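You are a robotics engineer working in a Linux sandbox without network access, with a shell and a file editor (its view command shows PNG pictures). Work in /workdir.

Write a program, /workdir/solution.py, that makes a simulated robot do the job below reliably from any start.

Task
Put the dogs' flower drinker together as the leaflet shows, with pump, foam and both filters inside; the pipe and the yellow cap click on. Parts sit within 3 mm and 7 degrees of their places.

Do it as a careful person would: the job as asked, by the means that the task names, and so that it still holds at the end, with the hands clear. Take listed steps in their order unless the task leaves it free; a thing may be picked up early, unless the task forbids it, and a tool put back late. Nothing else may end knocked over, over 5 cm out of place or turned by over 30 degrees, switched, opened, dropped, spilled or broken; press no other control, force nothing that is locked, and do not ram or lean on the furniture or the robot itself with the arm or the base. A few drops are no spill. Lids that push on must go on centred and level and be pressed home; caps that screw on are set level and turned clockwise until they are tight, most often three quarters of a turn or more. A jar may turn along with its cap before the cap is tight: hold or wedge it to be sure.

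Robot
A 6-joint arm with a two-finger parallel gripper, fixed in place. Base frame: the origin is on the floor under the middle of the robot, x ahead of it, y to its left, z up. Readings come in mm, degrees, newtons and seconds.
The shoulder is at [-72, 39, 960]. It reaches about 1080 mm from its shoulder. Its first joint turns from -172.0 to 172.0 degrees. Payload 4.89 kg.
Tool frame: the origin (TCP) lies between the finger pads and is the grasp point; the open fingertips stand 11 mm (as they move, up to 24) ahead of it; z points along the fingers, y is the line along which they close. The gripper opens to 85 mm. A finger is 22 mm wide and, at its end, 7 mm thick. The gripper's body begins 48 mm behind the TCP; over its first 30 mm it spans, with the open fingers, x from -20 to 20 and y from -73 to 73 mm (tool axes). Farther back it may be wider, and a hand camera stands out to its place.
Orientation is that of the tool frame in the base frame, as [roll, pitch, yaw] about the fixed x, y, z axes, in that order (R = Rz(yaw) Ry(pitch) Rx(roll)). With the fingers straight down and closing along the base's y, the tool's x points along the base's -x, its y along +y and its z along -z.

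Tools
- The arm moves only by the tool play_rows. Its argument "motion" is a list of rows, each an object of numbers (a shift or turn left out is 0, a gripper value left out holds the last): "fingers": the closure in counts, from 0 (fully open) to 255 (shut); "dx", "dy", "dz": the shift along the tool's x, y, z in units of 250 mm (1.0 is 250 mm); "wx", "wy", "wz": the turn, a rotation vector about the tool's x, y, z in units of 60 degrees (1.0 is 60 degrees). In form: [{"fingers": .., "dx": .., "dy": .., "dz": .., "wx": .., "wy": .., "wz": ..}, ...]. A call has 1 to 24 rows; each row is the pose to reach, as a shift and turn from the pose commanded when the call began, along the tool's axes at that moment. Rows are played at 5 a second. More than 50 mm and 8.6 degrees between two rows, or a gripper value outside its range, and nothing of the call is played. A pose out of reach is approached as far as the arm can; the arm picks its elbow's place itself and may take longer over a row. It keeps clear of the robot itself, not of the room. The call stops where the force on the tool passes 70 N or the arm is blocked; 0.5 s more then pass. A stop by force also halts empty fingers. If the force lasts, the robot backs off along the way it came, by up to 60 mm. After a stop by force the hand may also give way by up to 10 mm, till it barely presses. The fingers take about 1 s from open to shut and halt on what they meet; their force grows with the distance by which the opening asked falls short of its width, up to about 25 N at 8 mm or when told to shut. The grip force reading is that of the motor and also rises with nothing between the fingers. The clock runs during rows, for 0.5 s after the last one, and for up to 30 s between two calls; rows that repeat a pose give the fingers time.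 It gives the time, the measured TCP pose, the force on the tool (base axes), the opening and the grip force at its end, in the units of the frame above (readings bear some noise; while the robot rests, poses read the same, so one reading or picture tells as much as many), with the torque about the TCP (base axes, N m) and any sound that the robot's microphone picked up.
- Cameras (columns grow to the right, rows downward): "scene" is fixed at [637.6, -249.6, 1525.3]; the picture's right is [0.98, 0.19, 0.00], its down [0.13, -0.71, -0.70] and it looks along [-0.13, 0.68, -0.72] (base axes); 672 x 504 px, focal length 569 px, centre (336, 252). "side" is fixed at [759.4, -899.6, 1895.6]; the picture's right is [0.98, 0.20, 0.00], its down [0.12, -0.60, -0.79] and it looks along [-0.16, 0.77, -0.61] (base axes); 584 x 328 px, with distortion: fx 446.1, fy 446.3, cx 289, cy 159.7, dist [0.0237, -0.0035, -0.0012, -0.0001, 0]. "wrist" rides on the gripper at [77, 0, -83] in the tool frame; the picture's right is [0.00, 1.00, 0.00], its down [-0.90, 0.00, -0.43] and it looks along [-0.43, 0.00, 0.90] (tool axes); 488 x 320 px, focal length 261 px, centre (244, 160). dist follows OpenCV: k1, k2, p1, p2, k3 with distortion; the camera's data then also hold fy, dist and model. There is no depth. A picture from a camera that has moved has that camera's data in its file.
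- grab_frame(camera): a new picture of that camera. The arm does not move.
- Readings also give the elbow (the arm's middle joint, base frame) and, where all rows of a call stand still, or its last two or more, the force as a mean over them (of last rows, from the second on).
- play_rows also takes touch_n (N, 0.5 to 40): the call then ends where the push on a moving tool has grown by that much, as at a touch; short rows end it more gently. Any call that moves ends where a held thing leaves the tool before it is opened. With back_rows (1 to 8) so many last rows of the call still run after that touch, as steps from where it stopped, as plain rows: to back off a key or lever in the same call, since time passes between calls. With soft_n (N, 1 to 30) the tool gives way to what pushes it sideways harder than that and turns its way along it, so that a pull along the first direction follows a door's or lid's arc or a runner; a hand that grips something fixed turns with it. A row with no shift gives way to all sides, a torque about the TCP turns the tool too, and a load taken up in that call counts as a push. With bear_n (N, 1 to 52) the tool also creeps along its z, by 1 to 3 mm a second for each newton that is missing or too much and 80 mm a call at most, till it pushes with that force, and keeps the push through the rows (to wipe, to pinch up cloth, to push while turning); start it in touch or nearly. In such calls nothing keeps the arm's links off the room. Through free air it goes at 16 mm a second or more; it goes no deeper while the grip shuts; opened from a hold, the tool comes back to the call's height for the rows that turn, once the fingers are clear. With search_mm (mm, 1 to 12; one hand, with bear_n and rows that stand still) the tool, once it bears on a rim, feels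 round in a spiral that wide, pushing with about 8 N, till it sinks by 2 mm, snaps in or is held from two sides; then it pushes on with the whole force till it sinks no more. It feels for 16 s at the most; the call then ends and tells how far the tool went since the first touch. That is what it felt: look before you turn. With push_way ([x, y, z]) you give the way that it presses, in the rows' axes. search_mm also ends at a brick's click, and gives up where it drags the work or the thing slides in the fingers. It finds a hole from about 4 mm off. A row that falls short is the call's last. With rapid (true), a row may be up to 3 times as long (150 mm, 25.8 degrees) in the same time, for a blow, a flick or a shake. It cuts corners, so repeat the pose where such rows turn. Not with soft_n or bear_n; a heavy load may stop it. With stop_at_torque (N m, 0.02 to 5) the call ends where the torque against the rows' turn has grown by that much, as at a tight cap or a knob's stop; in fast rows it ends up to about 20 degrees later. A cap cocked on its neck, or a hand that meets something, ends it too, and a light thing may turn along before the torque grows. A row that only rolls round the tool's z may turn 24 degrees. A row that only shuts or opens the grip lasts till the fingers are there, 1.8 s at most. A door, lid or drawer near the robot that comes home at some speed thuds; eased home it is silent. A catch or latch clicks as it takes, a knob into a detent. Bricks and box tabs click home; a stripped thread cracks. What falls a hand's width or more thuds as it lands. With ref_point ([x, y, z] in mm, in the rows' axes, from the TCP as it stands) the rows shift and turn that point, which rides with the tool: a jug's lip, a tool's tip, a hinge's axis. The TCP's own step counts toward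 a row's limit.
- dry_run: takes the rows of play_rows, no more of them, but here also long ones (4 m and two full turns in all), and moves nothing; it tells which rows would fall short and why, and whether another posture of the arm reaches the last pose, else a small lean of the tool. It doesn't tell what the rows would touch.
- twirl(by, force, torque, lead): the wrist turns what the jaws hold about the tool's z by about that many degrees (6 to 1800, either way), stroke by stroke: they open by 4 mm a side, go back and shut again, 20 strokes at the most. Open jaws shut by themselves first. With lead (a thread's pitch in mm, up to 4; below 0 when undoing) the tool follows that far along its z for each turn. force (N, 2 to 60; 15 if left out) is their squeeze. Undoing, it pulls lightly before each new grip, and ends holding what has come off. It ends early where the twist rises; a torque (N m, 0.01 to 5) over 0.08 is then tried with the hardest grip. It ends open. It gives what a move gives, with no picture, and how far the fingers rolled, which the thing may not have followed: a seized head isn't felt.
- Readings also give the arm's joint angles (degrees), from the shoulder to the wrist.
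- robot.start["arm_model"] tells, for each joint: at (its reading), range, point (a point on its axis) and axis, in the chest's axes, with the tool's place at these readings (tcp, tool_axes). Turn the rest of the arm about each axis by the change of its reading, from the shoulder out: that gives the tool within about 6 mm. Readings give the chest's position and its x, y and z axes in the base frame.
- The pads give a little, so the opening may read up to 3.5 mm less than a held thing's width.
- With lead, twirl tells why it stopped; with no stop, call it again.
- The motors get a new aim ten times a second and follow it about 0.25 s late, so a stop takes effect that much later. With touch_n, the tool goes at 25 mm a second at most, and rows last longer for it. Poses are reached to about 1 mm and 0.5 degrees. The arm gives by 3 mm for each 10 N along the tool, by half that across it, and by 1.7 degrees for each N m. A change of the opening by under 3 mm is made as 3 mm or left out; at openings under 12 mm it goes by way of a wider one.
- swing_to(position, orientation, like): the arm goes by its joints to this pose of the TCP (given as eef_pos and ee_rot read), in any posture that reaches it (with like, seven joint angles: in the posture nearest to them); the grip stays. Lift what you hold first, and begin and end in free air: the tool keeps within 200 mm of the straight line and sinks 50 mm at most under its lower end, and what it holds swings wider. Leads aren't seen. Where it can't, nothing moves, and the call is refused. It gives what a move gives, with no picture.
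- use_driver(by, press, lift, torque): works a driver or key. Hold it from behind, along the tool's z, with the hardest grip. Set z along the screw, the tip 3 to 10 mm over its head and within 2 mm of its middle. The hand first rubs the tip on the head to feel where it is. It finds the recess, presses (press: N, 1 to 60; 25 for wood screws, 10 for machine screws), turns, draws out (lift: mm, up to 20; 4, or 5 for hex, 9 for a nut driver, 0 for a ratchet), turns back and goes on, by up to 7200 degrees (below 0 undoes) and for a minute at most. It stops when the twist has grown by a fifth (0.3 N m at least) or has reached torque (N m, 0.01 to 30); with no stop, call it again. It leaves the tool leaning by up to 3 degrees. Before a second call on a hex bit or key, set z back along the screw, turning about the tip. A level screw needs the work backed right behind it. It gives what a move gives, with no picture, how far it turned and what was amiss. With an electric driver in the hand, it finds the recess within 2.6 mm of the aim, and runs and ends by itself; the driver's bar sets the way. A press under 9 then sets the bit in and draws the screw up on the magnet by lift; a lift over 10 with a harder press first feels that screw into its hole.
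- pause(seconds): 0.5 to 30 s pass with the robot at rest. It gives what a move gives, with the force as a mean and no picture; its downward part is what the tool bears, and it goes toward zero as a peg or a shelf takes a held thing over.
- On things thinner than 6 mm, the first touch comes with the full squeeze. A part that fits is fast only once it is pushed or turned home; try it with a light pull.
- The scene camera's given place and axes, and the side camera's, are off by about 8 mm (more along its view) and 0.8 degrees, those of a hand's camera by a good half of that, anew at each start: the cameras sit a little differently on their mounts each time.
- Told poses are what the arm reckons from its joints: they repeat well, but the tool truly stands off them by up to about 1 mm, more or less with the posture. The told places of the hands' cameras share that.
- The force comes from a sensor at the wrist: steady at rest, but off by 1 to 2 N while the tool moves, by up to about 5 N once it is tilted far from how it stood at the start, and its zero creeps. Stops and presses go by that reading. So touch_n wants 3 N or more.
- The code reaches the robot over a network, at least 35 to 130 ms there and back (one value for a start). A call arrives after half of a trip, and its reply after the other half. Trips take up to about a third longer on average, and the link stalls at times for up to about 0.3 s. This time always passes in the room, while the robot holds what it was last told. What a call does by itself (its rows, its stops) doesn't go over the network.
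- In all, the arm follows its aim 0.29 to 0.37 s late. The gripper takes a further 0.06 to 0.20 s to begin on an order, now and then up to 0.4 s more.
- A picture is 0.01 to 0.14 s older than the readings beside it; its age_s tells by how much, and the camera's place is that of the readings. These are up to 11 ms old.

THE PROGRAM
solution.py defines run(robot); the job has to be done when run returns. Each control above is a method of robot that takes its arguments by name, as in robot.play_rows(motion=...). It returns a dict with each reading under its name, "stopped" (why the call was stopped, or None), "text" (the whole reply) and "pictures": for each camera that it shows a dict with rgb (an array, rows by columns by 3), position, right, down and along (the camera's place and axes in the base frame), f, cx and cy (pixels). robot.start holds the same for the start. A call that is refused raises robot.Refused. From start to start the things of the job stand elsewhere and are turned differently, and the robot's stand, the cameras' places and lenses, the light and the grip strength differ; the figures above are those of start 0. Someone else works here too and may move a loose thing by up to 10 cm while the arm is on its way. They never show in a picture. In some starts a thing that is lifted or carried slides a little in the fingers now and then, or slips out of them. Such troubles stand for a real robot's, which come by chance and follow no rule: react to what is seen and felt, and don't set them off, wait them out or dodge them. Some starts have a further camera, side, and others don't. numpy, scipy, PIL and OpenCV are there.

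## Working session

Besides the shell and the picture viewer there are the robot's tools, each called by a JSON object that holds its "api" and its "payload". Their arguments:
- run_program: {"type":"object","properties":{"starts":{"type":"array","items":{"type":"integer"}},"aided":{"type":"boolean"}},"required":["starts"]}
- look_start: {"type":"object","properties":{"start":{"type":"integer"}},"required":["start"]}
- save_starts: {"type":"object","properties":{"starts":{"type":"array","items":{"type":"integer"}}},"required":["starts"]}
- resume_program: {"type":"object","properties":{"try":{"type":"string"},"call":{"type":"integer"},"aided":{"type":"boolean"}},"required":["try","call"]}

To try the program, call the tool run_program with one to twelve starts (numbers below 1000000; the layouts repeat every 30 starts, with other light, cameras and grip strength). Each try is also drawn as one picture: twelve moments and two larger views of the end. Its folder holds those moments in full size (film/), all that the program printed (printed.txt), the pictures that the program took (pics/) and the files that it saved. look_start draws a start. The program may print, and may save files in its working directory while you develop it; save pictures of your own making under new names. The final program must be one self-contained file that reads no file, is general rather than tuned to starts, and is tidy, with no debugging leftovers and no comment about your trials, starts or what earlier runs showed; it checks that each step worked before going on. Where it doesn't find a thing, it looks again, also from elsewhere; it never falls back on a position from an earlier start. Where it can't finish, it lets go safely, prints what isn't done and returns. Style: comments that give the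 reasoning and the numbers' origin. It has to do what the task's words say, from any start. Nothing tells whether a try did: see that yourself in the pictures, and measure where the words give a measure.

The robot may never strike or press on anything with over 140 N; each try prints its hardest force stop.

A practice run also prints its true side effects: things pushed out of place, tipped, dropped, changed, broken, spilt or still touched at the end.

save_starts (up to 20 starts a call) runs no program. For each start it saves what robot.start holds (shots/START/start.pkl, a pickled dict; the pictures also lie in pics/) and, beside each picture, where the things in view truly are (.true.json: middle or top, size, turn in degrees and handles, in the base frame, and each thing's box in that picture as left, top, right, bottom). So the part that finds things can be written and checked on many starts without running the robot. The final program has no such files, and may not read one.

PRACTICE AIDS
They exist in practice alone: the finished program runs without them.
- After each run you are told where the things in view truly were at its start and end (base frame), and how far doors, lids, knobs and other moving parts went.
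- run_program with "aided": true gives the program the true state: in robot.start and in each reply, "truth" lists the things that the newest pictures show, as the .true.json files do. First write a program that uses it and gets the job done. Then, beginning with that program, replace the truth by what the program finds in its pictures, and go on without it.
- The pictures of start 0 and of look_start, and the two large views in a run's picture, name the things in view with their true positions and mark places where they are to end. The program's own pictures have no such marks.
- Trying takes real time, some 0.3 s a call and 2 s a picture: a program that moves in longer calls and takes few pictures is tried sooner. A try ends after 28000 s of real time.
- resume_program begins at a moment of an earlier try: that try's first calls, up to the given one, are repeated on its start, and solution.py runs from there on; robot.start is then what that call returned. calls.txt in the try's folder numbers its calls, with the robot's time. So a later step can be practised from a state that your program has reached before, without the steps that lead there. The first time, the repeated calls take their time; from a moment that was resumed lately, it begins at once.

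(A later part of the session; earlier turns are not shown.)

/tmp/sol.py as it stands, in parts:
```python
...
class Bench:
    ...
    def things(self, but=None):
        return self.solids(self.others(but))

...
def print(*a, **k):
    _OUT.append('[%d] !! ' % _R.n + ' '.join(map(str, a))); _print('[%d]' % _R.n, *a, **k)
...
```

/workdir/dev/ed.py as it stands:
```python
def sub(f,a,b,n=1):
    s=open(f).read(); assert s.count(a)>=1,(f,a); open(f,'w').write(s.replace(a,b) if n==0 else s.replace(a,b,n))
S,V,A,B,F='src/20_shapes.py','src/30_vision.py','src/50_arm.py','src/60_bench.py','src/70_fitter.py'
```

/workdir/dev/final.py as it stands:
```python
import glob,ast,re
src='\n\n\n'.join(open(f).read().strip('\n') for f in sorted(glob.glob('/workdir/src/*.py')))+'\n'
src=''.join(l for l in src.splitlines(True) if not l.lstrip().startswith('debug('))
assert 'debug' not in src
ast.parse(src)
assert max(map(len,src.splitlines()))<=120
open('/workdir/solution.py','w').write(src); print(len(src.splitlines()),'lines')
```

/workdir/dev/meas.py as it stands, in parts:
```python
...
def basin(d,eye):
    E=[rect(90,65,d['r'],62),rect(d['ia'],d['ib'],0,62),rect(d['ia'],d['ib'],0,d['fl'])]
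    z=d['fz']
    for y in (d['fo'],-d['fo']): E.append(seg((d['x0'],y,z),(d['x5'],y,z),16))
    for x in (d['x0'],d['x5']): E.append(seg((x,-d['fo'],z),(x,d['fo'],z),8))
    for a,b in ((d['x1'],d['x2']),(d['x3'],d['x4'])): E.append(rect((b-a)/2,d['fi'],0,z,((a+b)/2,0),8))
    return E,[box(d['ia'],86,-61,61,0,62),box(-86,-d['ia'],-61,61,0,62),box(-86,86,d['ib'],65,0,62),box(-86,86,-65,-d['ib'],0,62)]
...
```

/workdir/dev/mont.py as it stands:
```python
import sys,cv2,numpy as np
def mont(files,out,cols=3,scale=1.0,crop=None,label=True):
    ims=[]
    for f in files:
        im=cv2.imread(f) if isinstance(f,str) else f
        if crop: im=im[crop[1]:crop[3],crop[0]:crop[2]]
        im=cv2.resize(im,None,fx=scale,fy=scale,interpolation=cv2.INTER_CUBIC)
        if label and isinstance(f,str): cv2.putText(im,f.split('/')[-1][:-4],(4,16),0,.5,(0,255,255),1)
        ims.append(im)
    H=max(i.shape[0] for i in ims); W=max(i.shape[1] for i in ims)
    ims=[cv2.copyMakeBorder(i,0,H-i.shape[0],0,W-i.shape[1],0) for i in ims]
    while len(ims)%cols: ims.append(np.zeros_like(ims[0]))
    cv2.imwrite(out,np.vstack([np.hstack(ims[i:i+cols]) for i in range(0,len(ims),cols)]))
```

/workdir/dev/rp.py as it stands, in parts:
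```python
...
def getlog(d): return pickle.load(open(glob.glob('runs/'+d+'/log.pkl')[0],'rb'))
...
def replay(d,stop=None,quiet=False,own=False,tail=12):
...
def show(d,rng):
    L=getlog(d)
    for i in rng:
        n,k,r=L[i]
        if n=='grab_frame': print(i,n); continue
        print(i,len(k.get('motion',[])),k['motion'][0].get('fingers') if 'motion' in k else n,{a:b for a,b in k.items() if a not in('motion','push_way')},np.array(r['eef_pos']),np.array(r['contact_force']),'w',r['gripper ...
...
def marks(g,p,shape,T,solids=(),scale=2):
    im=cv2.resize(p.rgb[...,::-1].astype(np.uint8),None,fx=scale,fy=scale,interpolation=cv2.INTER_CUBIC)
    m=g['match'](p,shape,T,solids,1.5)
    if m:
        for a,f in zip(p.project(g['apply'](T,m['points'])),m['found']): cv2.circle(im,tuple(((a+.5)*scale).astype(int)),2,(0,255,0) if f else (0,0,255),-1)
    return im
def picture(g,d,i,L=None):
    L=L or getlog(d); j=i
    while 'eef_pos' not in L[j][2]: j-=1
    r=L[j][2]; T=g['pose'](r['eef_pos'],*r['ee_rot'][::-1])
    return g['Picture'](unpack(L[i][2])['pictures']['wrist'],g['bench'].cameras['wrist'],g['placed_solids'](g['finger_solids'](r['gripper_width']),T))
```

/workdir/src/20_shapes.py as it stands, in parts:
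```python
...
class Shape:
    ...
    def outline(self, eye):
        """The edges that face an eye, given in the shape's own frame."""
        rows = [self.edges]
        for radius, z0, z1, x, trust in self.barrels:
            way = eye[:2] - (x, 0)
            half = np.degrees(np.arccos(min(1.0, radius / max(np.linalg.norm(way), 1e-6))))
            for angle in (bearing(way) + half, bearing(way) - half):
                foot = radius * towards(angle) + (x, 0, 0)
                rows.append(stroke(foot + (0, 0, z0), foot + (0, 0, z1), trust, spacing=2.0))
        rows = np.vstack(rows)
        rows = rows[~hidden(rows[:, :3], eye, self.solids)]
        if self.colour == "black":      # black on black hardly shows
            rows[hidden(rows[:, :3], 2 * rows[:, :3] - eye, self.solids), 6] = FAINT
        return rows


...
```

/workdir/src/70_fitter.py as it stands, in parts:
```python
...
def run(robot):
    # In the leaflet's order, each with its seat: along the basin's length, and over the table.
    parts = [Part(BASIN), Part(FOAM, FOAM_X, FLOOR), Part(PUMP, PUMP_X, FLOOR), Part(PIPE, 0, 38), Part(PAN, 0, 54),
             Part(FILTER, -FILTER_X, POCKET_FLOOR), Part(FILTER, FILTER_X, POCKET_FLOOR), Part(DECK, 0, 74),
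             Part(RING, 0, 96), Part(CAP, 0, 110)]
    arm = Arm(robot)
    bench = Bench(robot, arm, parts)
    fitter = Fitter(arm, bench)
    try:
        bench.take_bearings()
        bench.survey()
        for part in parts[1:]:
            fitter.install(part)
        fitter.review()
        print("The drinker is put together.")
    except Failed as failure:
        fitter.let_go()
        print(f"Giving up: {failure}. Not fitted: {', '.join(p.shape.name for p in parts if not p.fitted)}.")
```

```bash
cd /workdir; export OMP_NUM_THREADS=1; grep -h "seated pipe" runs/03[349]_start*/debug.txt | awk '{print $4,$5,$6,$7}' | sort | head -40 | tr '\n' ';'; echo; cat > /tmp/seatpipe.py <<'E'
import sys; sys.path[:0]=['dev']
from rp import *
ims=[]
for d,n in (('039_start74',79),('039_start80',78)):
    g=replay(d,stop=n+1,quiet=True)
    L=getlog(d); idx=[i for i in range(n-6,n+1) if L[i][0]=='grab_frame']
    b=g['bench']; part=b.parts[3]
    print(d,idx)
    for i in idx:
        p=picture(g,d,i,L)
        T=b.basin@part.seat
        s=g['fit'](g['PIPE'],T,[p],g['LEANING'],b.things(part),(5,3,2,1.5))
        print(i,s.support,s.share,s.colour)
        ims.append(marks(g,p,g['PIPE'],s.T,b.things(part)))
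cv2.imwrite('v/seatpipe.png',np.vstack([np.hstack(ims[0:2]),np.hstack(ims[2:4])]))
E
python3 /tmp/seatpipe.py
```

```text
m0.00 s0.27 c0.00 v0.87;m0.51 s0.51 c1.38 v1.00;m0.51 s0.51 c1.41 v1.00;m0.52 s0.52 c1.24 v1.00;m0.55 s0.55 c1.43 v1.00;m0.60 s0.60 c1.38 v1.00;m0.65 s0.65 c1.12 v1.00;m0.65 s0.65 c1.32 v1.00;m0.73 s0.73 c1.32 v1.00;m0.73 s0.73 c1.37 v1.00;m0.75 s0.75 c1.40 v1.00;m0.78 s0.78 c1.32 v1.00;m0.79 s0.79 c1.38 v1.00;m0.79 s0.79 c1.40 v1.00;m0.80 s0.80 c1.34 v1.00;m0.80 s0.80 c1.36 v1.00;m0.81 s0.81 c1.31 v1.00;m0.82 s0.82 c1.23 v1.00;m0.82 s0.82 c1.39 v1.00;m0.83 s0.83 c1.21 v1.00;m0.83 s0.83 c1.35 v1.00;m0.83 s0.83 c1.36 v0.97;m0.84 s0.84 c1.35 v1.00;m0.85 s0.85 c1.37 v1.00;m0.85 s0.85 c1.39 v1.00;m0.86 s0.86 c1.35 v1.00;m0.86 s0.86 c1.38 v1.00;m0.87 s0.87 c1.35 v1.00;m0.88 s0.88 c1.37 v1.00;m0.89 s0.89 c1.30 v0.89;m0.89 s0.89 c1.38 v1.00;m0.89 s0.89 c1.40 v0.94;m0.90 s0.90 c1.34 v1.00;m0.90 s0.90 c1.38 v1.00;m0.91 s0.91 c1.39 v1.00;m0.91 s0.91 c1.40 v1.00;m0.93 s0.93 c1.35 v1.00;
[79] Trying again: the pipe does not sit right.
-> End('end')
039_start74 [76, 79]
76 0.631578947368421 1.0 1.3160854893138358
79 0.4083129584352078 1.0 1.4285714285714286
[78] Trying again: the pipe does not sit right.
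-> End('end')
039_start80 [75, 78]
75 0.83451536643026 1.0 1.2181616832779623
78 0.4628297362110312 1.0 1.2956810631229236
```

View /workdir/v/seatpipe.png

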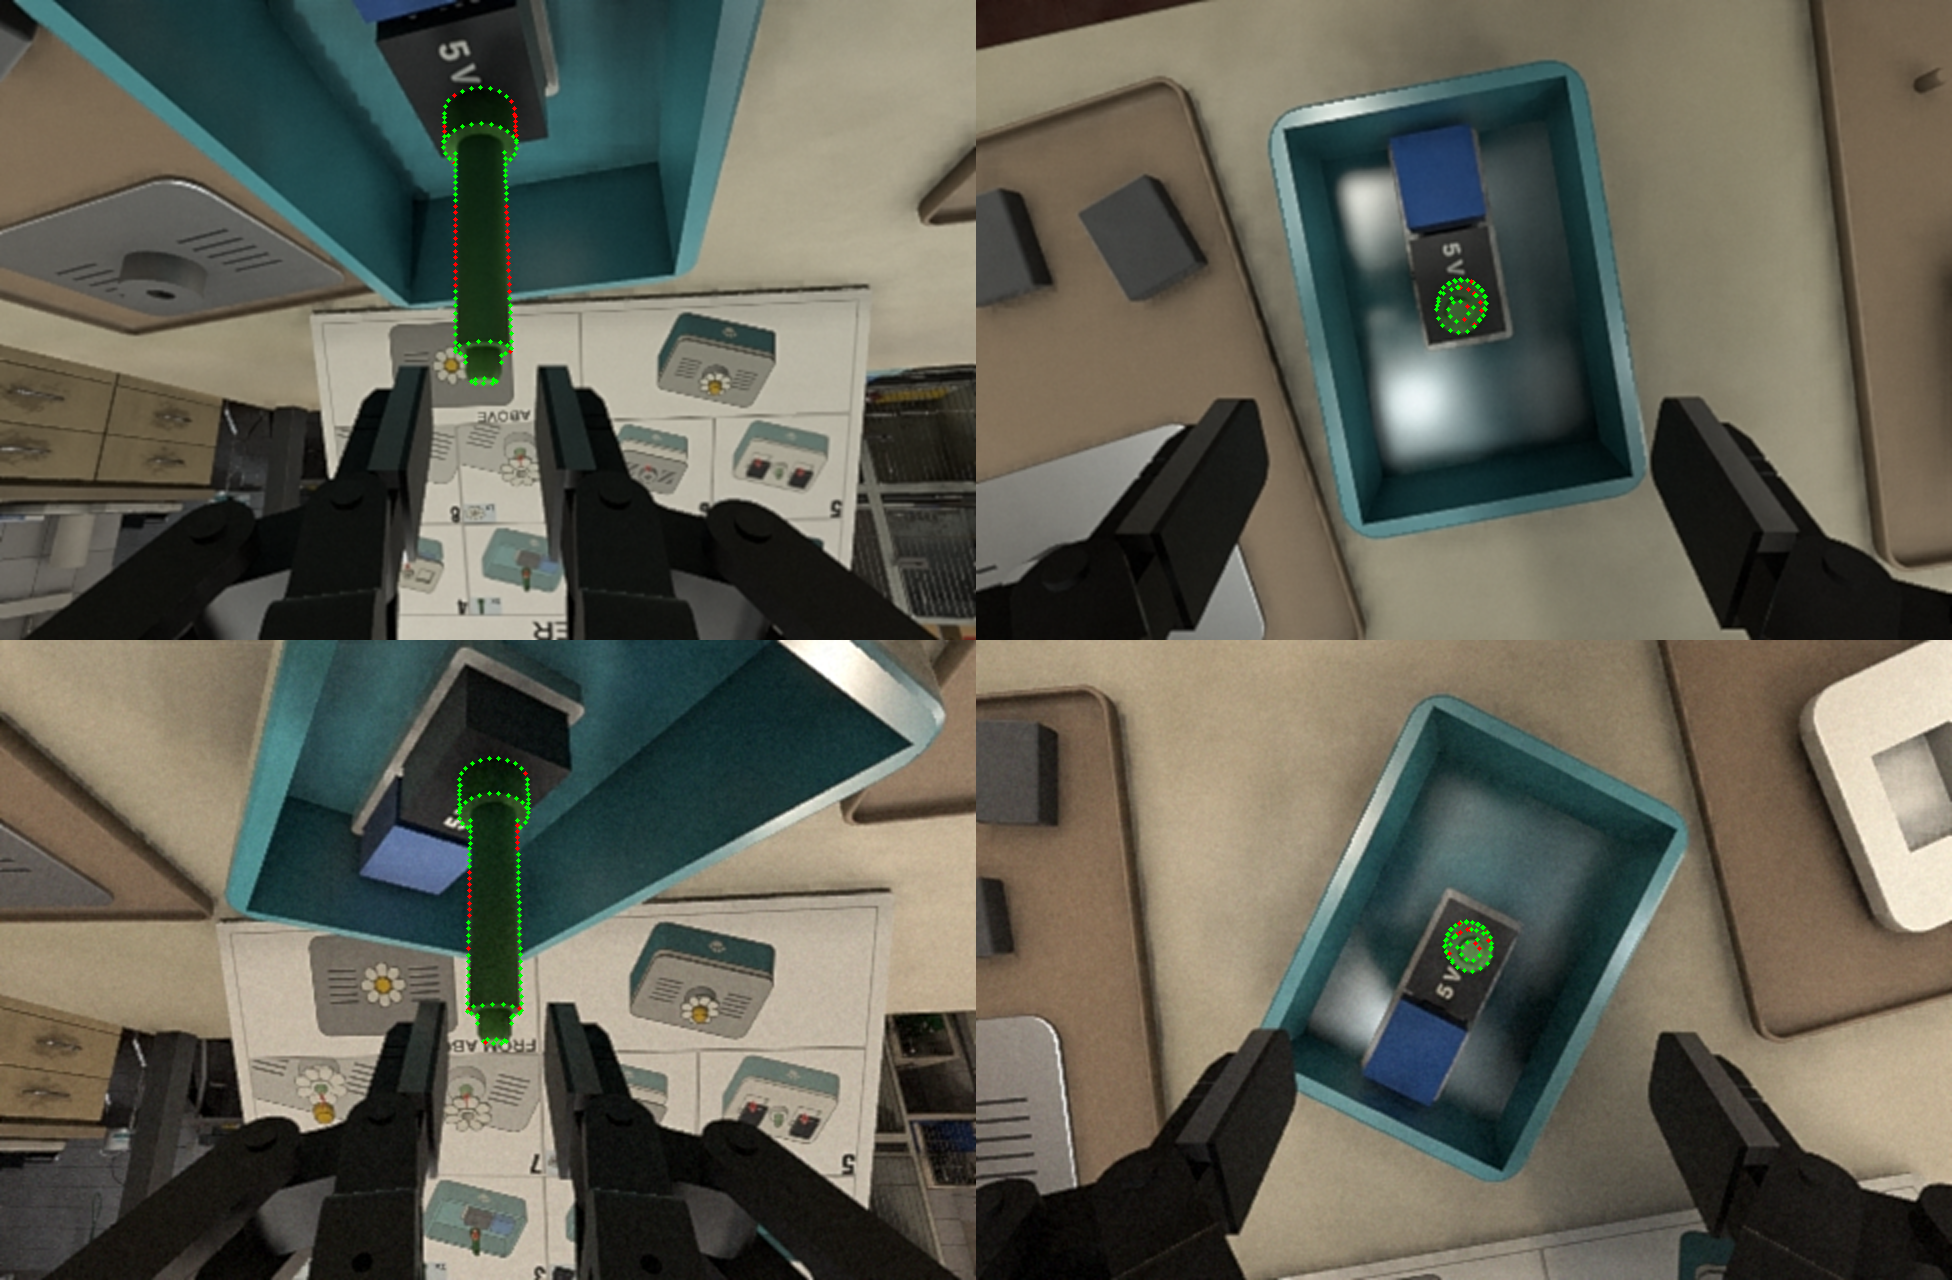

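```bash
cd /workdir; export OMP_NUM_THREADS=1; cp -r src dev/src_039; python3 - <<'E'
import sys; sys.path[:0]=['dev']
from ed import *
sub(S,'''            way = eye[:2] - (x, 0)
            half =''','''            way = eye[:2] - (x, 0)
            if np.linalg.norm(way) < radius + 0.15 * abs(eye[2]):      # seen from its end, a wall shrinks to a few pixels
                continue
            half =''')
E
grep -n "seen from its end" -B3 -A8 src/20_shapes.py
cat > /tmp/cmp.py <<'E'
import sys; sys.path[:0]=['dev']
from rp import *
import io,contextlib
d=sys.argv[1]
with contextlib.redirect_stdout(io.StringIO()) as f: g=replay(d,tail=1)
open('/tmp/cmp_%s.txt'%d,'w').write('\n'.join(g['_OUT'])+'\n')
print(d,[l for l in f.getvalue().splitlines() if l.startswith('->') or 'put together' in l][:1])
E
time (ls runs | grep '^039' | xargs -P2 -n1 python3 /tmp/cmp.py)
```

```text
125-        rows = [self.edges]
126-        for radius, z0, z1, x, trust in self.barrels:
127-            way = eye[:2] - (x, 0)
128:            if np.linalg.norm(way) < radius + 0.15 * abs(eye[2]):      # seen from its end, a wall shrinks to a few pixels
129-                continue
130-            half = np.degrees(np.arccos(min(1.0, radius / max(np.linalg.norm(way), 1e-6))))
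131-            for angle in (bearing(way) + half, bearing(way) - half):
132-                foot = radius * towards(angle) + (x, 0, 0)
133-                rows.append(stroke(foot + (0, 0, z0), foot + (0, 0, z1), trust, spacing=2.0))
134-        rows = np.vstack(rows)
135-        rows = rows[~hidden(rows[:, :3], eye, self.solids)]
136-        if self.colour == "black":      # black on black hardly shows
039_start73 ['[227] The drinker is put together.']
039_start72 ['[235] The drinker is put together.']
039_start75 ['[210] The drinker is put together.']
039_start74 ["-> End('diverged at 89: play_rows vs grab_frame')"]
039_start76 ['[207] The drinker is put together.']
039_start78 ['[200] The drinker is put together.']
039_start77 ['[222] The drinker is put together.']
039_start80 ["-> End('diverged at 82: grab_frame vs play_rows')"]
039_start79 ['[221] The drinker is put together.']
039_start81 ['[211] The drinker is put together.']
039_start82 ['[259] The drinker is put together.']
039_start83 ['[218] The drinker is put together.']
real	5m36.763s
user	10m16.306s
sys	0m1.671s
```

```bash
cd /workdir; for s in 72 73 74 75 76 77 78 79 80 81 82 83; do echo "== $s"; paste -d'\n' <(grep "seated \(pipe\|cap\|pan\|deck\|pump\)" runs/039_start$s/debug.txt | cut -c1-48 | tr '\n' '|' | sed 's/seated //g; s/ s0[^|]*|/|/g; s/ s1[^|]*|/|/g') <(grep "seated \(pipe\|cap\|pan\|deck\|pump\)" /tmp/cmp_039_start$s.txt | cut -c1-48 | tr '\n' '|'| sed 's/seated //g; s/ s0[^|]*|/|/g; s/ s1[^|]*|/|/g'); done; grep -h "seated pipe" /tmp/cmp_039_start{74,80}.txt
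```

```text
== 72
[59] pump m0.94|[82] pipe m0.65|[91] pipe m0.60|[109] pan m0.92|[175] deck m0.95|[228] cap m0.78|[231] deck m0.99|
[59] pump m0.94|[82] pipe m0.71|[91] pipe m0.75|[109] pan m0.92|[175] deck m0.96|[228] cap m0.77|[231] deck m0.99|
== 73
[59] pump m0.91|[81] pipe m0.73|[91] pipe m0.87|[109] pan m0.94|[170] deck m0.95|[221] cap m0.93|[224] deck m0.96|
[59] pump m0.91|[81] pipe m0.72|[91] pipe m0.88|[109] pan m0.94|[170] deck m0.95|[221] cap m0.86|[224] deck m0.96|
== 74
[59] pump m0.93|[79] pipe m0.51|[100] pipe m0.51|[125] pipe m0.55|[142] pan m0.87|[212] deck m0.95|[247] cap m0.86|[250] deck m1.00|
[59] pump m0.93|[79] pipe m0.64|
== 75
[73] pump m0.96|[93] pipe m0.79|[111] pan m0.96|[168] deck m0.99|[204] cap m0.90|[207] deck m1.00|
[73] pump m0.96|[93] pipe m0.90|[111] pan m0.97|[168] deck m0.98|[204] cap m0.87|[207] deck m1.00|
== 76
[62] pump m0.93|[82] pipe m0.86|[99] pan m0.93|[160] deck m0.98|[200] cap m0.90|[203] deck m0.98|
[62] pump m0.93|[82] pipe m0.87|[99] pan m0.93|[160] deck m0.98|[200] cap m0.89|[203] deck m0.98|
== 77
[64] pump m0.87|[97] pipe m0.78|[114] pan m0.88|[174] deck m0.89|[215] cap m0.80|[218] deck m0.99|
[64] pump m0.86|[97] pipe m0.71|[114] pan m0.89|[174] deck m0.89|[215] cap m0.82|[218] deck m0.99|
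== 78
[58] pump m0.97|[81] pipe m0.86|[98] pan m0.92|[155] deck m0.99|[193] cap m0.90|[196] deck m1.00|
[58] pump m0.97|[81] pipe m0.91|[98] pan m0.92|[155] deck m0.99|[193] cap m0.90|[196] deck m1.00|
== 79
[58] pump m0.94|[95] pipe m0.73|[114] pan m0.99|[179] deck m0.98|[214] cap m0.89|[217] deck m1.00|
[58] pump m0.95|[95] pipe m0.82|[114] pan m0.99|[179] deck m0.99|[214] cap m0.93|[217] deck m1.00|
== 80
[58] pump m0.94|[78] pipe m0.52|[103] pipe m0.81|[120] pan m0.99|[181] deck m0.98|[216] cap m0.94|[219] deck m1.00|
[58] pump m0.94|[78] pipe m0.78|
== 81
[70] pump m0.95|[91] pipe m0.65|[108] pan m0.92|[165] deck m0.97|[205] cap m0.95|[208] deck m1.00|
[70] pump m0.94|[91] pipe m0.89|[108] pan m0.93|[165] deck m0.98|[205] cap m0.94|[208] deck m1.00|
== 82
[58] pump m0.93|[123] pipe m0.90|[142] pan m0.97|[203] deck m0.93|[252] cap m0.92|[255] deck m1.00|
[58] pump m0.92|[123] pipe m0.90|[142] pan m0.98|[203] deck m0.93|[252] cap m0.92|[255] deck m1.00|
== 83
[57] pump m0.94|[89] pipe m0.85|[109] pan m0.94|[174] deck m0.96|[211] cap m0.89|[214] deck m1.00|
[57] pump m0.94|[89] pipe m0.83|[109] pan m0.94|[174] deck m0.96|[211] cap m0.85|[214] deck m1.00|
[79] seated pipe m0.64 s0.64 c1.37 v1.00 at [591.  353.2 817.8] err [ 1.   1.2 -0.2] tilt 0/1 [-1.2 -0.1  0.3  0.   1.2  0. ]
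[78] seated pipe m0.78 s0.78 c1.31 v1.00 at [643.3 359.3 818.4] err [0.3 0.3 0.4] tilt 0/1 [ 0.7 -0.3  0.8  0.3 -0.8  0. ]
```

```bash
cd /workdir; python3 - <<'E'
import sys; sys.path[:0]=['dev']
from ed import *
sub(S,'''            if np.linalg.norm(way) < radius + 0.15 * abs(eye[2]):      # seen from its end, a wall shrinks to a few pixels
                continue
            half = np.degrees(np.arccos(min(1.0, radius / max(np.linalg.norm(way), 1e-6))))
''','''            if np.linalg.norm(way) <= radius + 0.15 * abs(eye[2]):      # seen from its end, it shrinks to a speck
                continue
            half = np.degrees(np.arccos(radius / np.linalg.norm(way)))
''')
E
python3 dev/final.py; cp solution.py /tmp/clean.py; python3 /tmp/unused.py; python3 -c "import solution"; grep -n -i "trial\|earlier run\|start [0-9]\|open(\|pickle\|truth" solution.py; cat dev/judge.py
```

```text
1763 lines
unused def run
"""judge from logs: python3 dev/judge.py 032"""
import sys,glob,pickle,numpy as np
def wrap(a,p): return (a+p/2)%p-p/2
def judge(tr):
    b=[t for t in tr if t['name']=='drinker basin'][0]; y=np.radians(b['yaw']); R=np.array([[np.cos(y),np.sin(y),0],[-np.sin(y),np.cos(y),0],[0,0,1]])
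    W={'drinker pump':((-8,768),360),'filter foam':((-57.7,763),180),'filter pan':((0,810),180),'charcoal filter':((50.2,806),180),'drinking deck':((0,825),180),'daisy ring':((0,843),45),'riser pipe':((0,818),0),'spout cap':((0,859),0)}
    out=[]
    for t in tr:
        if t['name'] in W:
            (x,z),per=W[t['name']]; p=R@(np.array(t['centre'])-(*b['centre'][:2],0))
            if 'charcoal' in t['name']: x*=np.sign(p[0])
            out.append((t['name'].split()[-1],np.linalg.norm(p-(x,0,z)),abs(wrap(t['yaw']-b['yaw'],per)) if per else 0,t.get('tilt',0)))
    return out
if __name__=='__main__':
  for f in sorted(glob.glob('runs/%s_*/log.pkl'%sys.argv[1])):
    L=pickle.load(open(f,'rb')); seen={}
    for n,k,r in L:
        if n=='grab_frame' and any(t['name']=='drinker basin' for t in r.get('truth') or []):
            for j,o in enumerate(judge(r['truth'])):
                if o[1]<15: seen[o[0]]=o
    print(f.split('/')[1],len(seen),' '.join('%s %.1f/%d/%d'%o for o in seen.values()))
```

{"api": "run_program", "payload": {"starts": [114,115,116,117,118,119,120,121,122,123,124,125]}}

```text
start 114: the program ran to its end; ended at 431 s after 216 calls; force stops 0; side effects: none; picture: runs/040_start114/film.png
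truly, at the start (base frame, mm): drinker basin middle [734.0, 502.0, 771.0], turned -108.0 degrees; drinker pump middle [345.0, 625.0, 764.0], turned 13.0 degrees; filter foam middle [460.0, 562.0, 759.0], turned -43.0 degrees; filter pan middle [515.0, 693.0, 760.0], turned -41.0 degrees; charcoal filter middle [777.0, 261.0, 751.0], turned 37.0 degrees; charcoal filter middle [878.0, 253.0, 751.0], turned 40.0 degrees; drinking deck middle [982.0, 291.0, 755.0], turned -50.0 degrees; daisy ring middle [816.0, 191.0, 751.0], turned -173.0 degrees; riser pipe middle [504.0, 493.0, 753.0], turned -121.0 degrees; spout cap middle [863.0, 122.0, 752.0], turned 64.0 degrees
truly, at the end (base frame, mm): drinker basin middle [733.0, 502.0, 771.0], turned -108.0 degrees; drinker pump middle [736.0, 509.0, 768.0], turned -109.0 degrees; filter foam middle [751.0, 556.0, 763.0], turned -108.0 degrees; filter pan middle [733.0, 501.0, 810.0], turned -108.0 degrees; charcoal filter middle [717.0, 454.0, 806.0], turned 72.0 degrees; charcoal filter middle [749.0, 548.0, 806.0], turned 72.0 degrees; drinking deck middle [733.0, 502.0, 825.0], turned -109.0 degrees; daisy ring middle [733.0, 502.0, 843.0], turned -153.0 degrees; riser pipe middle [734.0, 501.0, 818.0], turned -116.0 degrees; spout cap middle [734.0, 501.0, 859.0], turned 93.0 degrees; drinker leaflet middle [924.0, 657.0, 873.0], turned -45.0 degrees; drinker parts tray middle [476.0, 648.0, 748.0], turned -41.0 degrees; drinker parts tray middle [925.0, 243.0, 746.0], turned -50.0 degrees
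The drinker is put together.

start 115: the program ran to its end; ended at 451 s after 222 calls; force stops 0; side effects: none; picture: runs/040_start115/film.png
truly, at the start (base frame, mm): drinker basin middle [649.0, 509.0, 771.0], turned -41.0 degrees; drinker pump middle [404.0, 549.0, 764.0], turned -75.0 degrees; filter foam middle [334.0, 628.0, 759.0], turned 77.0 degrees; filter pan middle [421.0, 780.0, 760.0], turned 41.0 degrees; charcoal filter middle [847.0, 202.0, 751.0], turned -23.0 degrees; charcoal filter middle [740.0, 210.0, 751.0], turned -122.0 degrees; drinking deck middle [897.0, 329.0, 755.0], turned -50.0 degrees; daisy ring middle [794.0, 266.0, 751.0], turned 33.0 degrees; riser pipe middle [450.0, 583.0, 756.0], turned 132.0 degrees; spout cap middle [784.0, 396.0, 752.0], turned -21.0 degrees
truly, at the end (base frame, mm): drinker basin middle [649.0, 509.0, 771.0], turned -41.0 degrees; drinker pump middle [643.0, 514.0, 768.0], turned -41.0 degrees; filter foam middle [605.0, 547.0, 763.0], turned -40.0 degrees; filter pan middle [649.0, 508.0, 810.0], turned -41.0 degrees; charcoal filter middle [611.0, 542.0, 806.0], turned -41.0 degrees; charcoal filter middle [687.0, 475.0, 806.0], turned 139.0 degrees; drinking deck middle [649.0, 509.0, 825.0], turned -41.0 degrees; daisy ring middle [649.0, 508.0, 843.0], turned 49.0 degrees; riser pipe middle [649.0, 509.0, 818.0], turned -146.0 degrees; spout cap middle [649.0, 509.0, 859.0], turned 69.0 degrees; drinker leaflet middle [834.0, 753.0, 873.0], turned -50.0 degrees; drinker parts tray middle [430.0, 703.0, 748.0], turned -47.0 degrees; drinker parts tray middle [840.0, 281.0, 746.0], turned -50.0 degrees
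Trying again: the fingers met something at the deck.
The drinker is put together.

start 116: the program ran to its end; ended at 442 s after 234 calls; force stops 0; side effects: none; picture: runs/040_start116/film.png
truly, at the start (base frame, mm): drinker basin middle [729.0, 443.0, 771.0], turned 2.0 degrees; drinker pump middle [383.0, 586.0, 764.0], turned 33.0 degrees; filter foam middle [475.0, 509.0, 759.0], turned -119.0 degrees; filter pan middle [524.0, 673.0, 760.0], turned 145.0 degrees; charcoal filter middle [779.0, 222.0, 751.0], turned 12.0 degrees; charcoal filter middle [716.0, 170.0, 751.0], turned 69.0 degrees; drinking deck middle [927.0, 237.0, 755.0], turned -46.0 degrees; daisy ring middle [894.0, 100.0, 751.0], turned -46.0 degrees; riser pipe middle [509.0, 475.0, 753.0], turned -144.0 degrees; spout cap middle [837.0, 181.0, 752.0], turned 172.0 degrees
truly, at the end (base frame, mm): drinker basin middle [729.0, 443.0, 771.0], turned 2.0 degrees; drinker pump middle [721.0, 442.0, 768.0], turned 2.0 degrees; filter foam middle [671.0, 441.0, 763.0], turned -178.0 degrees; filter pan middle [729.0, 443.0, 810.0], turned -178.0 degrees; charcoal filter middle [678.0, 441.0, 806.0], turned 1.0 degrees; charcoal filter middle [778.0, 445.0, 806.0], turned 2.0 degrees; drinking deck middle [728.0, 442.0, 825.0], turned 2.0 degrees; daisy ring middle [729.0, 443.0, 843.0], turned -43.0 degrees; riser pipe middle [729.0, 443.0, 818.0], turned -125.0 degrees; spout cap middle [729.0, 443.0, 859.0], turned -162.0 degrees; drinker leaflet middle [855.0, 669.0, 873.0], turned -51.0 degrees; drinker parts tray middle [873.0, 185.0, 746.0], turned -46.0 degrees; drinker parts tray middle [485.0, 605.0, 748.0], turned -50.0 degrees
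The drinker is put together.

start 117: the program ran to its end; ended at 403 s after 202 calls; force stops 0; side effects: none; picture: runs/040_start117/film.png
truly, at the start (base frame, mm): drinker basin middle [559.0, 257.0, 771.0], turned -115.0 degrees; drinker pump middle [265.0, 470.0, 764.0], turned 54.0 degrees; filter foam middle [338.0, 429.0, 759.0], turned -129.0 degrees; filter pan middle [387.0, 539.0, 760.0], turned -40.0 degrees; charcoal filter middle [683.0, 129.0, 751.0], turned 19.0 degrees; charcoal filter middle [687.0, 41.0, 751.0], turned -49.0 degrees; drinking deck middle [833.0, 140.0, 755.0], turned -49.0 degrees; daisy ring middle [793.0, 4.0, 751.0], turned -49.0 degrees; riser pipe middle [388.0, 374.0, 753.0], turned 51.0 degrees; spout cap middle [748.0, 73.0, 752.0], turned 126.0 degrees; drinker parts tray middle [349.0, 493.0, 748.0], turned -40.0 degrees
truly, at the end (base frame, mm): drinker basin middle [559.0, 257.0, 771.0], turned -115.0 degrees; drinker pump middle [562.0, 264.0, 768.0], turned -114.0 degrees; filter foam middle [582.0, 309.0, 763.0], turned -114.0 degrees; filter pan middle [558.0, 257.0, 810.0], turned -115.0 degrees; charcoal filter middle [538.0, 212.0, 806.0], turned 66.0 degrees; charcoal filter middle [580.0, 302.0, 806.0], turned 66.0 degrees; drinking deck middle [558.0, 257.0, 825.0], turned -114.0 degrees; daisy ring middle [558.0, 257.0, 843.0], turned -27.0 degrees; riser pipe middle [558.0, 257.0, 818.0], turned -124.0 degrees; spout cap middle [558.0, 257.0, 859.0], turned 148.0 degrees; drinker parts tray middle [777.0, 90.0, 746.0], turned -49.0 degrees; drinker leaflet middle [798.0, 504.0, 873.0], turned -54.0 degrees; drinker parts tray middle [349.0, 493.0, 748.0], turned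 -40.0 degrees
The drinker is put together.

start 118: the program ran to its end; ended at 458 s after 247 calls; force stops 0; side effects: none; picture: runs/040_start118/film.png
truly, at the start (base frame, mm): drinker basin middle [746.0, 381.0, 771.0], turned 38.0 degrees; drinker pump middle [364.0, 565.0, 764.0], turned 31.0 degrees; filter foam middle [450.0, 530.0, 759.0], turned -54.0 degrees; filter pan middle [513.0, 626.0, 760.0], turned -45.0 degrees; charcoal filter middle [749.0, 186.0, 751.0], turned -46.0 degrees; charcoal filter middle [816.0, 158.0, 751.0], turned 115.0 degrees; drinking deck middle [941.0, 240.0, 755.0], turned -46.0 degrees; daisy ring middle [907.0, 102.0, 751.0], turned -46.0 degrees; riser pipe middle [624.0, 508.0, 749.0], turned -135.0 degrees; spout cap middle [805.0, 281.0, 752.0], turned 42.0 degrees
truly, at the end (base frame, mm): drinker basin middle [746.0, 381.0, 771.0], turned 38.0 degrees; drinker pump middle [740.0, 375.0, 768.0], turned 38.0 degrees; filter foam middle [701.0, 345.0, 763.0], turned -142.0 degrees; filter pan middle [747.0, 381.0, 810.0], turned -142.0 degrees; charcoal filter middle [786.0, 412.0, 806.0], turned 39.0 degrees; charcoal filter middle [707.0, 350.0, 806.0], turned -142.0 degrees; drinking deck middle [747.0, 380.0, 825.0], turned 38.0 degrees; daisy ring middle [746.0, 380.0, 843.0], turned -52.0 degrees; riser pipe middle [746.0, 380.0, 818.0], turned -151.0 degrees; spout cap middle [746.0, 380.0, 859.0], turned 50.0 degrees; drinker leaflet middle [946.0, 566.0, 873.0], turned -46.0 degrees; drinker parts tray middle [887.0, 187.0, 746.0], turned -46.0 degrees; drinker parts tray middle [470.0, 583.0, 748.0], turned -45.0 degrees
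Trying again: the cap has slid too far in the fingers.
Trying again: the cap has slid too far in the fingers.
The drinker is put together.

start 119: the program ran to its end; ended at 487 s after 248 calls; force stops 0; side effects: none; picture: runs/040_start119/film.png
truly, at the start (base frame, mm): drinker basin middle [537.0, 261.0, 771.0], turned 151.0 degrees; drinker pump middle [254.0, 470.0, 764.0], turned 101.0 degrees; filter foam middle [303.0, 373.0, 759.0], turned 144.0 degrees; filter pan middle [386.0, 534.0, 760.0], turned 158.0 degrees; charcoal filter middle [653.0, 123.0, 751.0], turned 37.0 degrees; charcoal filter middle [690.0, 74.0, 751.0], turned -50.0 degrees; drinking deck middle [818.0, 127.0, 755.0], turned -49.0 degrees; daisy ring middle [736.0, -53.0, 751.0], turned 14.0 degrees; riser pipe middle [392.0, 378.0, 753.0], turned -23.0 degrees; spout cap middle [743.0, 51.0, 752.0], turned 140.0 degrees; drinker parts tray middle [368.0, 476.0, 748.0], turned -41.0 degrees
truly, at the end (base frame, mm): drinker basin middle [538.0, 261.0, 771.0], turned 151.0 degrees; drinker pump middle [545.0, 257.0, 768.0], turned 151.0 degrees; filter foam middle [588.0, 233.0, 763.0], turned -29.0 degrees; filter pan middle [537.0, 261.0, 810.0], turned 151.0 degrees; charcoal filter middle [494.0, 286.0, 806.0], turned -29.0 degrees; charcoal filter middle [581.0, 236.0, 806.0], turned -30.0 degrees; drinking deck middle [536.0, 261.0, 825.0], turned -30.0 degrees; daisy ring middle [537.0, 261.0, 843.0], turned 60.0 degrees; riser pipe middle [537.0, 261.0, 818.0], turned -127.0 degrees; spout cap middle [537.0, 261.0, 859.0], turned 166.0 degrees; drinker parts tray middle [368.0, 476.0, 748.0], turned -41.0 degrees; drinker parts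 tray middle [762.0, 78.0, 746.0], turned -49.0 degrees; drinker leaflet middle [786.0, 520.0, 873.0], turned -44.0 degrees
Trying again: the fingers met something at the deck.
Trying again: the daisy does not sit right.
The drinker is put together.

start 120: the program ran to its end; ended at 499 s after 241 calls; force stops 0; side effects: none; picture: runs/040_start120/film.png
truly, at the start (base frame, mm): drinker basin middle [589.0, 459.0, 771.0], turned 49.0 degrees; drinker pump middle [213.0, 604.0, 764.0], turned -78.0 degrees; filter foam middle [410.0, 597.0, 759.0], turned 98.0 degrees; filter pan middle [335.0, 728.0, 760.0], turned 51.0 degrees; charcoal filter middle [668.0, 311.0, 751.0], turned -145.0 degrees; charcoal filter middle [671.0, 217.0, 751.0], turned -52.0 degrees; drinking deck middle [822.0, 307.0, 755.0], turned -52.0 degrees; daisy ring middle [745.0, 192.0, 751.0], turned -146.0 degrees; riser pipe middle [478.0, 673.0, 755.0], turned -46.0 degrees; spout cap middle [708.0, 139.0, 752.0], turned -75.0 degrees; drinker parts tray middle [328.0, 652.0, 748.0], turned -44.0 degrees; teal t-shirt middle [132.0, 905.0, 786.0], its own corners (two of the hem, then the upper outer ends) [[172.0, 805.0, 742.0], [162.0, 841.0, 741.0], [229.0, 865.0, 770.0], [219.0, 855.0, 744.0]], the middle of its top edge [106.0, 962.0, 819.0], 13% lying open
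truly, at the end (base frame, mm): drinker basin middle [589.0, 459.0, 771.0], turned 49.0 degrees; drinker pump middle [584.0, 453.0, 768.0], turned 50.0 degrees; filter foam middle [552.0, 415.0, 763.0], turned 49.0 degrees; filter pan middle [588.0, 459.0, 810.0], turned 49.0 degrees; charcoal filter middle [621.0, 496.0, 806.0], turned -131.0 degrees; charcoal filter middle [556.0, 421.0, 806.0], turned 48.0 degrees; drinking deck middle [588.0, 458.0, 825.0], turned 48.0 degrees; daisy ring middle [588.0, 459.0, 843.0], turned -131.0 degrees; riser pipe middle [589.0, 459.0, 818.0], turned -104.0 degrees; spout cap middle [589.0, 459.0, 859.0], turned -42.0 degrees; drinker leaflet middle [678.0, 719.0, 873.0], turned -44.0 degrees; drinker parts tray middle [763.0, 261.0, 746.0], turned -52.0 degrees; drinker parts tray middle [328.0, 652.0, 748.0], turned -44.0 degrees
Trying again: the deck has moved.
Trying again: the daisy does not sit right.
The drinker is put together.

start 121: the program ran to its end; ended at 387 s after 200 calls; force stops 0; side effects: none; picture: runs/040_start121/film.png
truly, at the start (base frame, mm): drinker basin middle [647.0, 409.0, 771.0], turned -95.0 degrees; drinker pump middle [294.0, 528.0, 764.0], turned 51.0 degrees; filter foam middle [354.0, 522.0, 759.0], turned -35.0 degrees; filter pan middle [406.0, 662.0, 760.0], turned -98.0 degrees; charcoal filter middle [709.0, 225.0, 751.0], turned 144.0 degrees; charcoal filter middle [774.0, 171.0, 751.0], turned -169.0 degrees; drinking deck middle [876.0, 239.0, 755.0], turned -46.0 degrees; daisy ring middle [841.0, 101.0, 751.0], turned -46.0 degrees; riser pipe middle [452.0, 490.0, 753.0], turned 46.0 degrees; spout cap middle [723.0, 119.0, 752.0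], turned -109.0 degrees; drinker parts tray middle [394.0, 605.0, 748.0], turned -35.0 degrees; teal t-shirt middle [203.0, 835.0, 786.0], its own corners (two of the hem, then the upper outer ends) [[243.0, 734.0, 742.0], [233.0, 770.0, 741.0], [300.0, 794.0, 770.0], [289.0, 784.0, 744.0]], the middle of its top edge [177.0, 891.0, 819.0], 13% lying open
truly, at the end (base frame, mm): drinker basin middle [647.0, 409.0, 771.0], turned -95.0 degrees; drinker pump middle [648.0, 417.0, 768.0], turned -94.0 degrees; filter foam middle [652.0, 467.0, 763.0], turned -95.0 degrees; filter pan middle [647.0, 409.0, 810.0], turned -95.0 degrees; charcoal filter middle [643.0, 359.0, 806.0], turned -95.0 degrees; charcoal filter middle [651.0, 458.0, 806.0], turned -94.0 degrees; drinking deck middle [647.0, 409.0, 825.0], turned -95.0 degrees; daisy ring middle [647.0, 409.0, 843.0], turned -51.0 degrees; riser pipe middle [647.0, 409.0, 818.0], turned -162.0 degrees; spout cap middle [647.0, 409.0, 859.0], turned -73.0 degrees; drinker leaflet middle [831.0, 600.0, 873.0], turned -41.0 degrees; drinker parts tray middle [821.0, 187.0, 746.0], turned -46.0 degrees; drinker parts tray middle [394.0, 605.0, 748.0], turned -35.0 degrees
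The drinker is put together.

start 122: the program ran to its end; ended at 501 s after 253 calls; force stops 0; side effects: none; picture: runs/040_start122/film.png
truly, at the start (base frame, mm): drinker basin middle [629.0, 411.0, 771.0], turned -60.0 degrees; drinker pump middle [320.0, 566.0, 764.0], turned 135.0 degrees; filter foam middle [379.0, 506.0, 759.0], turned 33.0 degrees; filter pan middle [471.0, 662.0, 760.0], turned -42.0 degrees; charcoal filter middle [724.0, 253.0, 751.0], turned -24.0 degrees; charcoal filter middle [757.0, 178.0, 751.0], turned 50.0 degrees; drinking deck middle [893.0, 262.0, 755.0], turned -48.0 degrees; daisy ring middle [854.0, 126.0, 751.0], turned -48.0 degrees; riser pipe middle [442.0, 469.0, 753.0], turned -151.0 degrees; spout cap middle [677.0, 204.0, 752.0], turned -166.0 degrees; drinker parts tray middle [431.0, 618.0, 748.0], turned -42.0 degrees; teal t-shirt middle [239.0, 870.0, 786.0], its own corners (two of the hem, then the upper outer ends) [[278.0, 770.0, 742.0], [269.0, 806.0, 741.0], [335.0, 830.0, 770.0], [325.0, 820.0, 744.0]], the middle of its top edge [212.0, 927.0, 819.0], 13% lying open
truly, at the end (base frame, mm): drinker basin middle [629.0, 411.0, 771.0], turned -60.0 degrees; drinker pump middle [625.0, 417.0, 768.0], turned -60.0 degrees; filter foam middle [600.0, 461.0, 763.0], turned 120.0 degrees; filter pan middle [629.0, 410.0, 810.0], turned -60.0 degrees; charcoal filter middle [604.0, 453.0, 806.0], turned 119.0 degrees; charcoal filter middle [655.0, 366.0, 806.0], turned 120.0 degrees; drinking deck middle [629.0, 410.0, 825.0], turned -61.0 degrees; daisy ring middle [629.0, 410.0, 843.0], turned -16.0 degrees; riser pipe middle [629.0, 410.0, 818.0], turned -124.0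 degrees; spout cap middle [629.0, 410.0, 859.0], turned -157.0 degrees; drinker leaflet middle [811.0, 714.0, 873.0], turned -34.0 degrees; drinker parts tray middle [837.0, 212.0, 746.0], turned -48.0 degrees; drinker parts tray middle [431.0, 618.0, 748.0], turned -42.0 degrees
Trying again: the deck does not lie in the fingers as it should.
The drinker is put together.

start 123: the program ran to its end; ended at 403 s after 223 calls; force stops 0; side effects: none; picture: runs/040_start123/film.png
truly, at the start (base frame, mm): drinker basin middle [555.0, 416.0, 771.0], turned -138.0 degrees; drinker pump middle [248.0, 602.0, 764.0], turned -171.0 degrees; filter foam middle [312.0, 466.0, 759.0], turned -99.0 degrees; filter pan middle [385.0, 626.0, 760.0], turned -45.0 degrees; charcoal filter middle [712.0, 177.0, 751.0], turned -136.0 degrees; charcoal filter middle [628.0, 137.0, 751.0], turned 51.0 degrees; drinking deck middle [796.0, 240.0, 755.0], turned -53.0 degrees; daisy ring middle [745.0, 108.0, 751.0], turned -53.0 degrees; riser pipe middle [393.0, 455.0, 753.0], turned -130.0 degrees; spout cap middle [660.0, 241.0, 752.0], turned -16.0 degrees; drinker parts tray middle [343.0, 583.0, 748.0], turned -45.0 degrees
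truly, at the end (base frame, mm): drinker basin middle [555.0, 416.0, 771.0], turned -138.0 degrees; drinker pump middle [560.0, 421.0, 768.0], turned -138.0 degrees; filter foam middle [597.0, 455.0, 763.0], turned -137.0 degrees; filter pan middle [555.0, 416.0, 810.0], turned -138.0 degrees; charcoal filter middle [592.0, 450.0, 806.0], turned -137.0 degrees; charcoal filter middle [518.0, 383.0, 806.0], turned 42.0 degrees; drinking deck middle [555.0, 417.0, 825.0], turned 42.0 degrees; daisy ring middle [555.0, 417.0, 843.0], turned -50.0 degrees; riser pipe middle [554.0, 416.0, 818.0], turned -117.0 degrees; spout cap middle [554.0, 416.0, 859.0], turned 4.0 degrees; drinker leaflet middle [674.0, 685.0, 873.0], turned -45.0 degrees; drinker parts tray middle [343.0, 583.0, 748.0], turned -45.0 degrees; drinker parts tray middle [736.0, 195.0, 746.0], turned -53.0 degrees
The drinker is put together.

start 124: the program ran to its end; ended at 456 s after 225 calls; force stops 0; side effects: none; picture: runs/040_start124/film.png
truly, at the start (base frame, mm): drinker basin middle [731.0, 441.0, 771.0], turned -25.0 degrees; drinker pump middle [400.0, 567.0, 764.0], turned -45.0 degrees; filter foam middle [470.0, 513.0, 759.0], turned 47.0 degrees; filter pan middle [562.0, 661.0, 760.0], turned -45.0 degrees; charcoal filter middle [818.0, 265.0, 751.0], turned -142.0 degrees; charcoal filter middle [877.0, 178.0, 751.0], turned 128.0 degrees; drinking deck middle [969.0, 290.0, 755.0], turned -37.0 degrees; daisy ring middle [957.0, 149.0, 751.0], turned -37.0 degrees; riser pipe middle [514.0, 583.0, 753.0], turned 134.0 degrees; spout cap middle [859.0, 117.0, 752.0], turned 73.0 degrees
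truly, at the end (base frame, mm): drinker basin middle [731.0, 441.0, 771.0], turned -25.0 degrees; drinker pump middle [724.0, 444.0, 768.0], turned -24.0 degrees; filter foam middle [679.0, 465.0, 763.0], turned -25.0 degrees; filter pan middle [732.0, 441.0, 810.0], turned -25.0 degrees; charcoal filter middle [777.0, 420.0, 806.0], turned 155.0 degrees; charcoal filter middle [687.0, 462.0, 806.0], turned 155.0 degrees; drinking deck middle [732.0, 441.0, 825.0], turned -26.0 degrees; daisy ring middle [732.0, 441.0, 843.0], turned -25.0 degrees; riser pipe middle [732.0, 441.0, 818.0], turned -167.0 degrees; spout cap middle [732.0, 441.0, 859.0], turned 73.0 degrees; drinker leaflet middle [921.0, 674.0, 873.0], turned -38.0 degrees; drinker parts tray middle [924.0, 229.0, 746.0], turned -37.0 degrees; drinker parts tray middle [520.0, 619.0, 748.0], turned -45.0 degrees
Trying again: the daisy does not sit right.
The drinker is put together.

start 125: the program ran to its end; ended at 369 s after 201 calls; force stops 0; side effects: none; picture: runs/040_start125/film.png
truly, at the start (base frame, mm): drinker basin middle [552.0, 394.0, 771.0], turned 96.0 degrees; drinker pump middle [285.0, 604.0, 764.0], turned 38.0 degrees; filter foam middle [320.0, 558.0, 759.0], turned 117.0 degrees; filter pan middle [380.0, 689.0, 760.0], turned 150.0 degrees; charcoal filter middle [630.0, 230.0, 751.0], turned -73.0 degrees; charcoal filter middle [690.0, 181.0, 751.0], turned -175.0 degrees; drinking deck middle [797.0, 255.0, 755.0], turned -45.0 degrees; daisy ring middle [754.0, 121.0, 751.0], turned -114.0 degrees; riser pipe middle [376.0, 505.0, 753.0], turned 177.0 degrees; spout cap middle [677.0, 83.0, 752.0], turned 96.0 degrees; drinker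 parts tray middle [351.0, 612.0, 748.0], turned -48.0 degrees
truly, at the end (base frame, mm): drinker basin middle [552.0, 394.0, 771.0], turned 96.0 degrees; drinker pump middle [553.0, 386.0, 768.0], turned 96.0 degrees; filter foam middle [558.0, 337.0, 763.0], turned 96.0 degrees; filter pan middle [553.0, 394.0, 810.0], turned 96.0 degrees; charcoal filter middle [548.0, 444.0, 806.0], turned -83.0 degrees; charcoal filter middle [558.0, 345.0, 806.0], turned -85.0 degrees; drinking deck middle [553.0, 395.0, 825.0], turned -84.0 degrees; daisy ring middle [553.0, 394.0, 843.0], turned -84.0 degrees; riser pipe middle [553.0, 394.0, 818.0], turned -118.0 degrees; spout cap middle [553.0, 394.0, 859.0], turned 101.0 degrees; drinker leaflet middle [783.0, 595.0, 873.0], turned -41.0 degrees; drinker parts tray middle [745.0, 201.0, 746.0], turned -45.0 degrees; drinker parts tray middle [351.0, 612.0, 748.0], turned -48.0 degrees
The drinker is put together.
```

```bash
cd /workdir; ls runs/040_start118 runs/040_start118/film; cat runs/040_start118/printed.txt; head -c 600 runs/040_start118/calls.txt; grep -l "truly" -r runs/040_start118 | head
```

```text
runs/040_start118:
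calls.txt
film
film.png
pics
printed.txt
solution.py

runs/040_start118/film:
00_0s.png
01_21s.png
02_49s.png
03_84s.png
04_111s.png
05_136s.png
06_183s.png
07_218s.png
08_273s.png
09_320s.png
10_398s.png
11_458s.png
Trying again: the cap has slid too far in the fingers.
Trying again: the cap has slid too far in the fingers.
The drinker is put together.
1 0.3 s grab_frame
2 11.6 s play_rows
3 11.7 s grab_frame
4 21.5 s play_rows
5 21.6 s grab_frame
6 24.7 s play_rows
7 24.8 s grab_frame
8 30.3 s play_rows
9 30.4 s grab_frame
10 35.1 s play_rows
11 35.2 s grab_frame
12 38.4 s play_rows
13 38.4 s grab_frame
14 43.7 s play_rows
15 43.8 s grab_frame
16 48.6 s play_rows
17 48.7 s grab_frame
18 72.2 s play_rows
19 72.3 s grab_frame
20 76.1 s play_rows
21 76.2 s grab_frame
22 77.8 s play_rows
23 81.3 s play_rows
24 83.6 s play_rows
25 84.7 s play_rows
26 85.6 s play_rows
27 86.9 s play_rows
28 90.9 s play_rows
29 91.0 s grab_frame
30 92.4 s play_row
```

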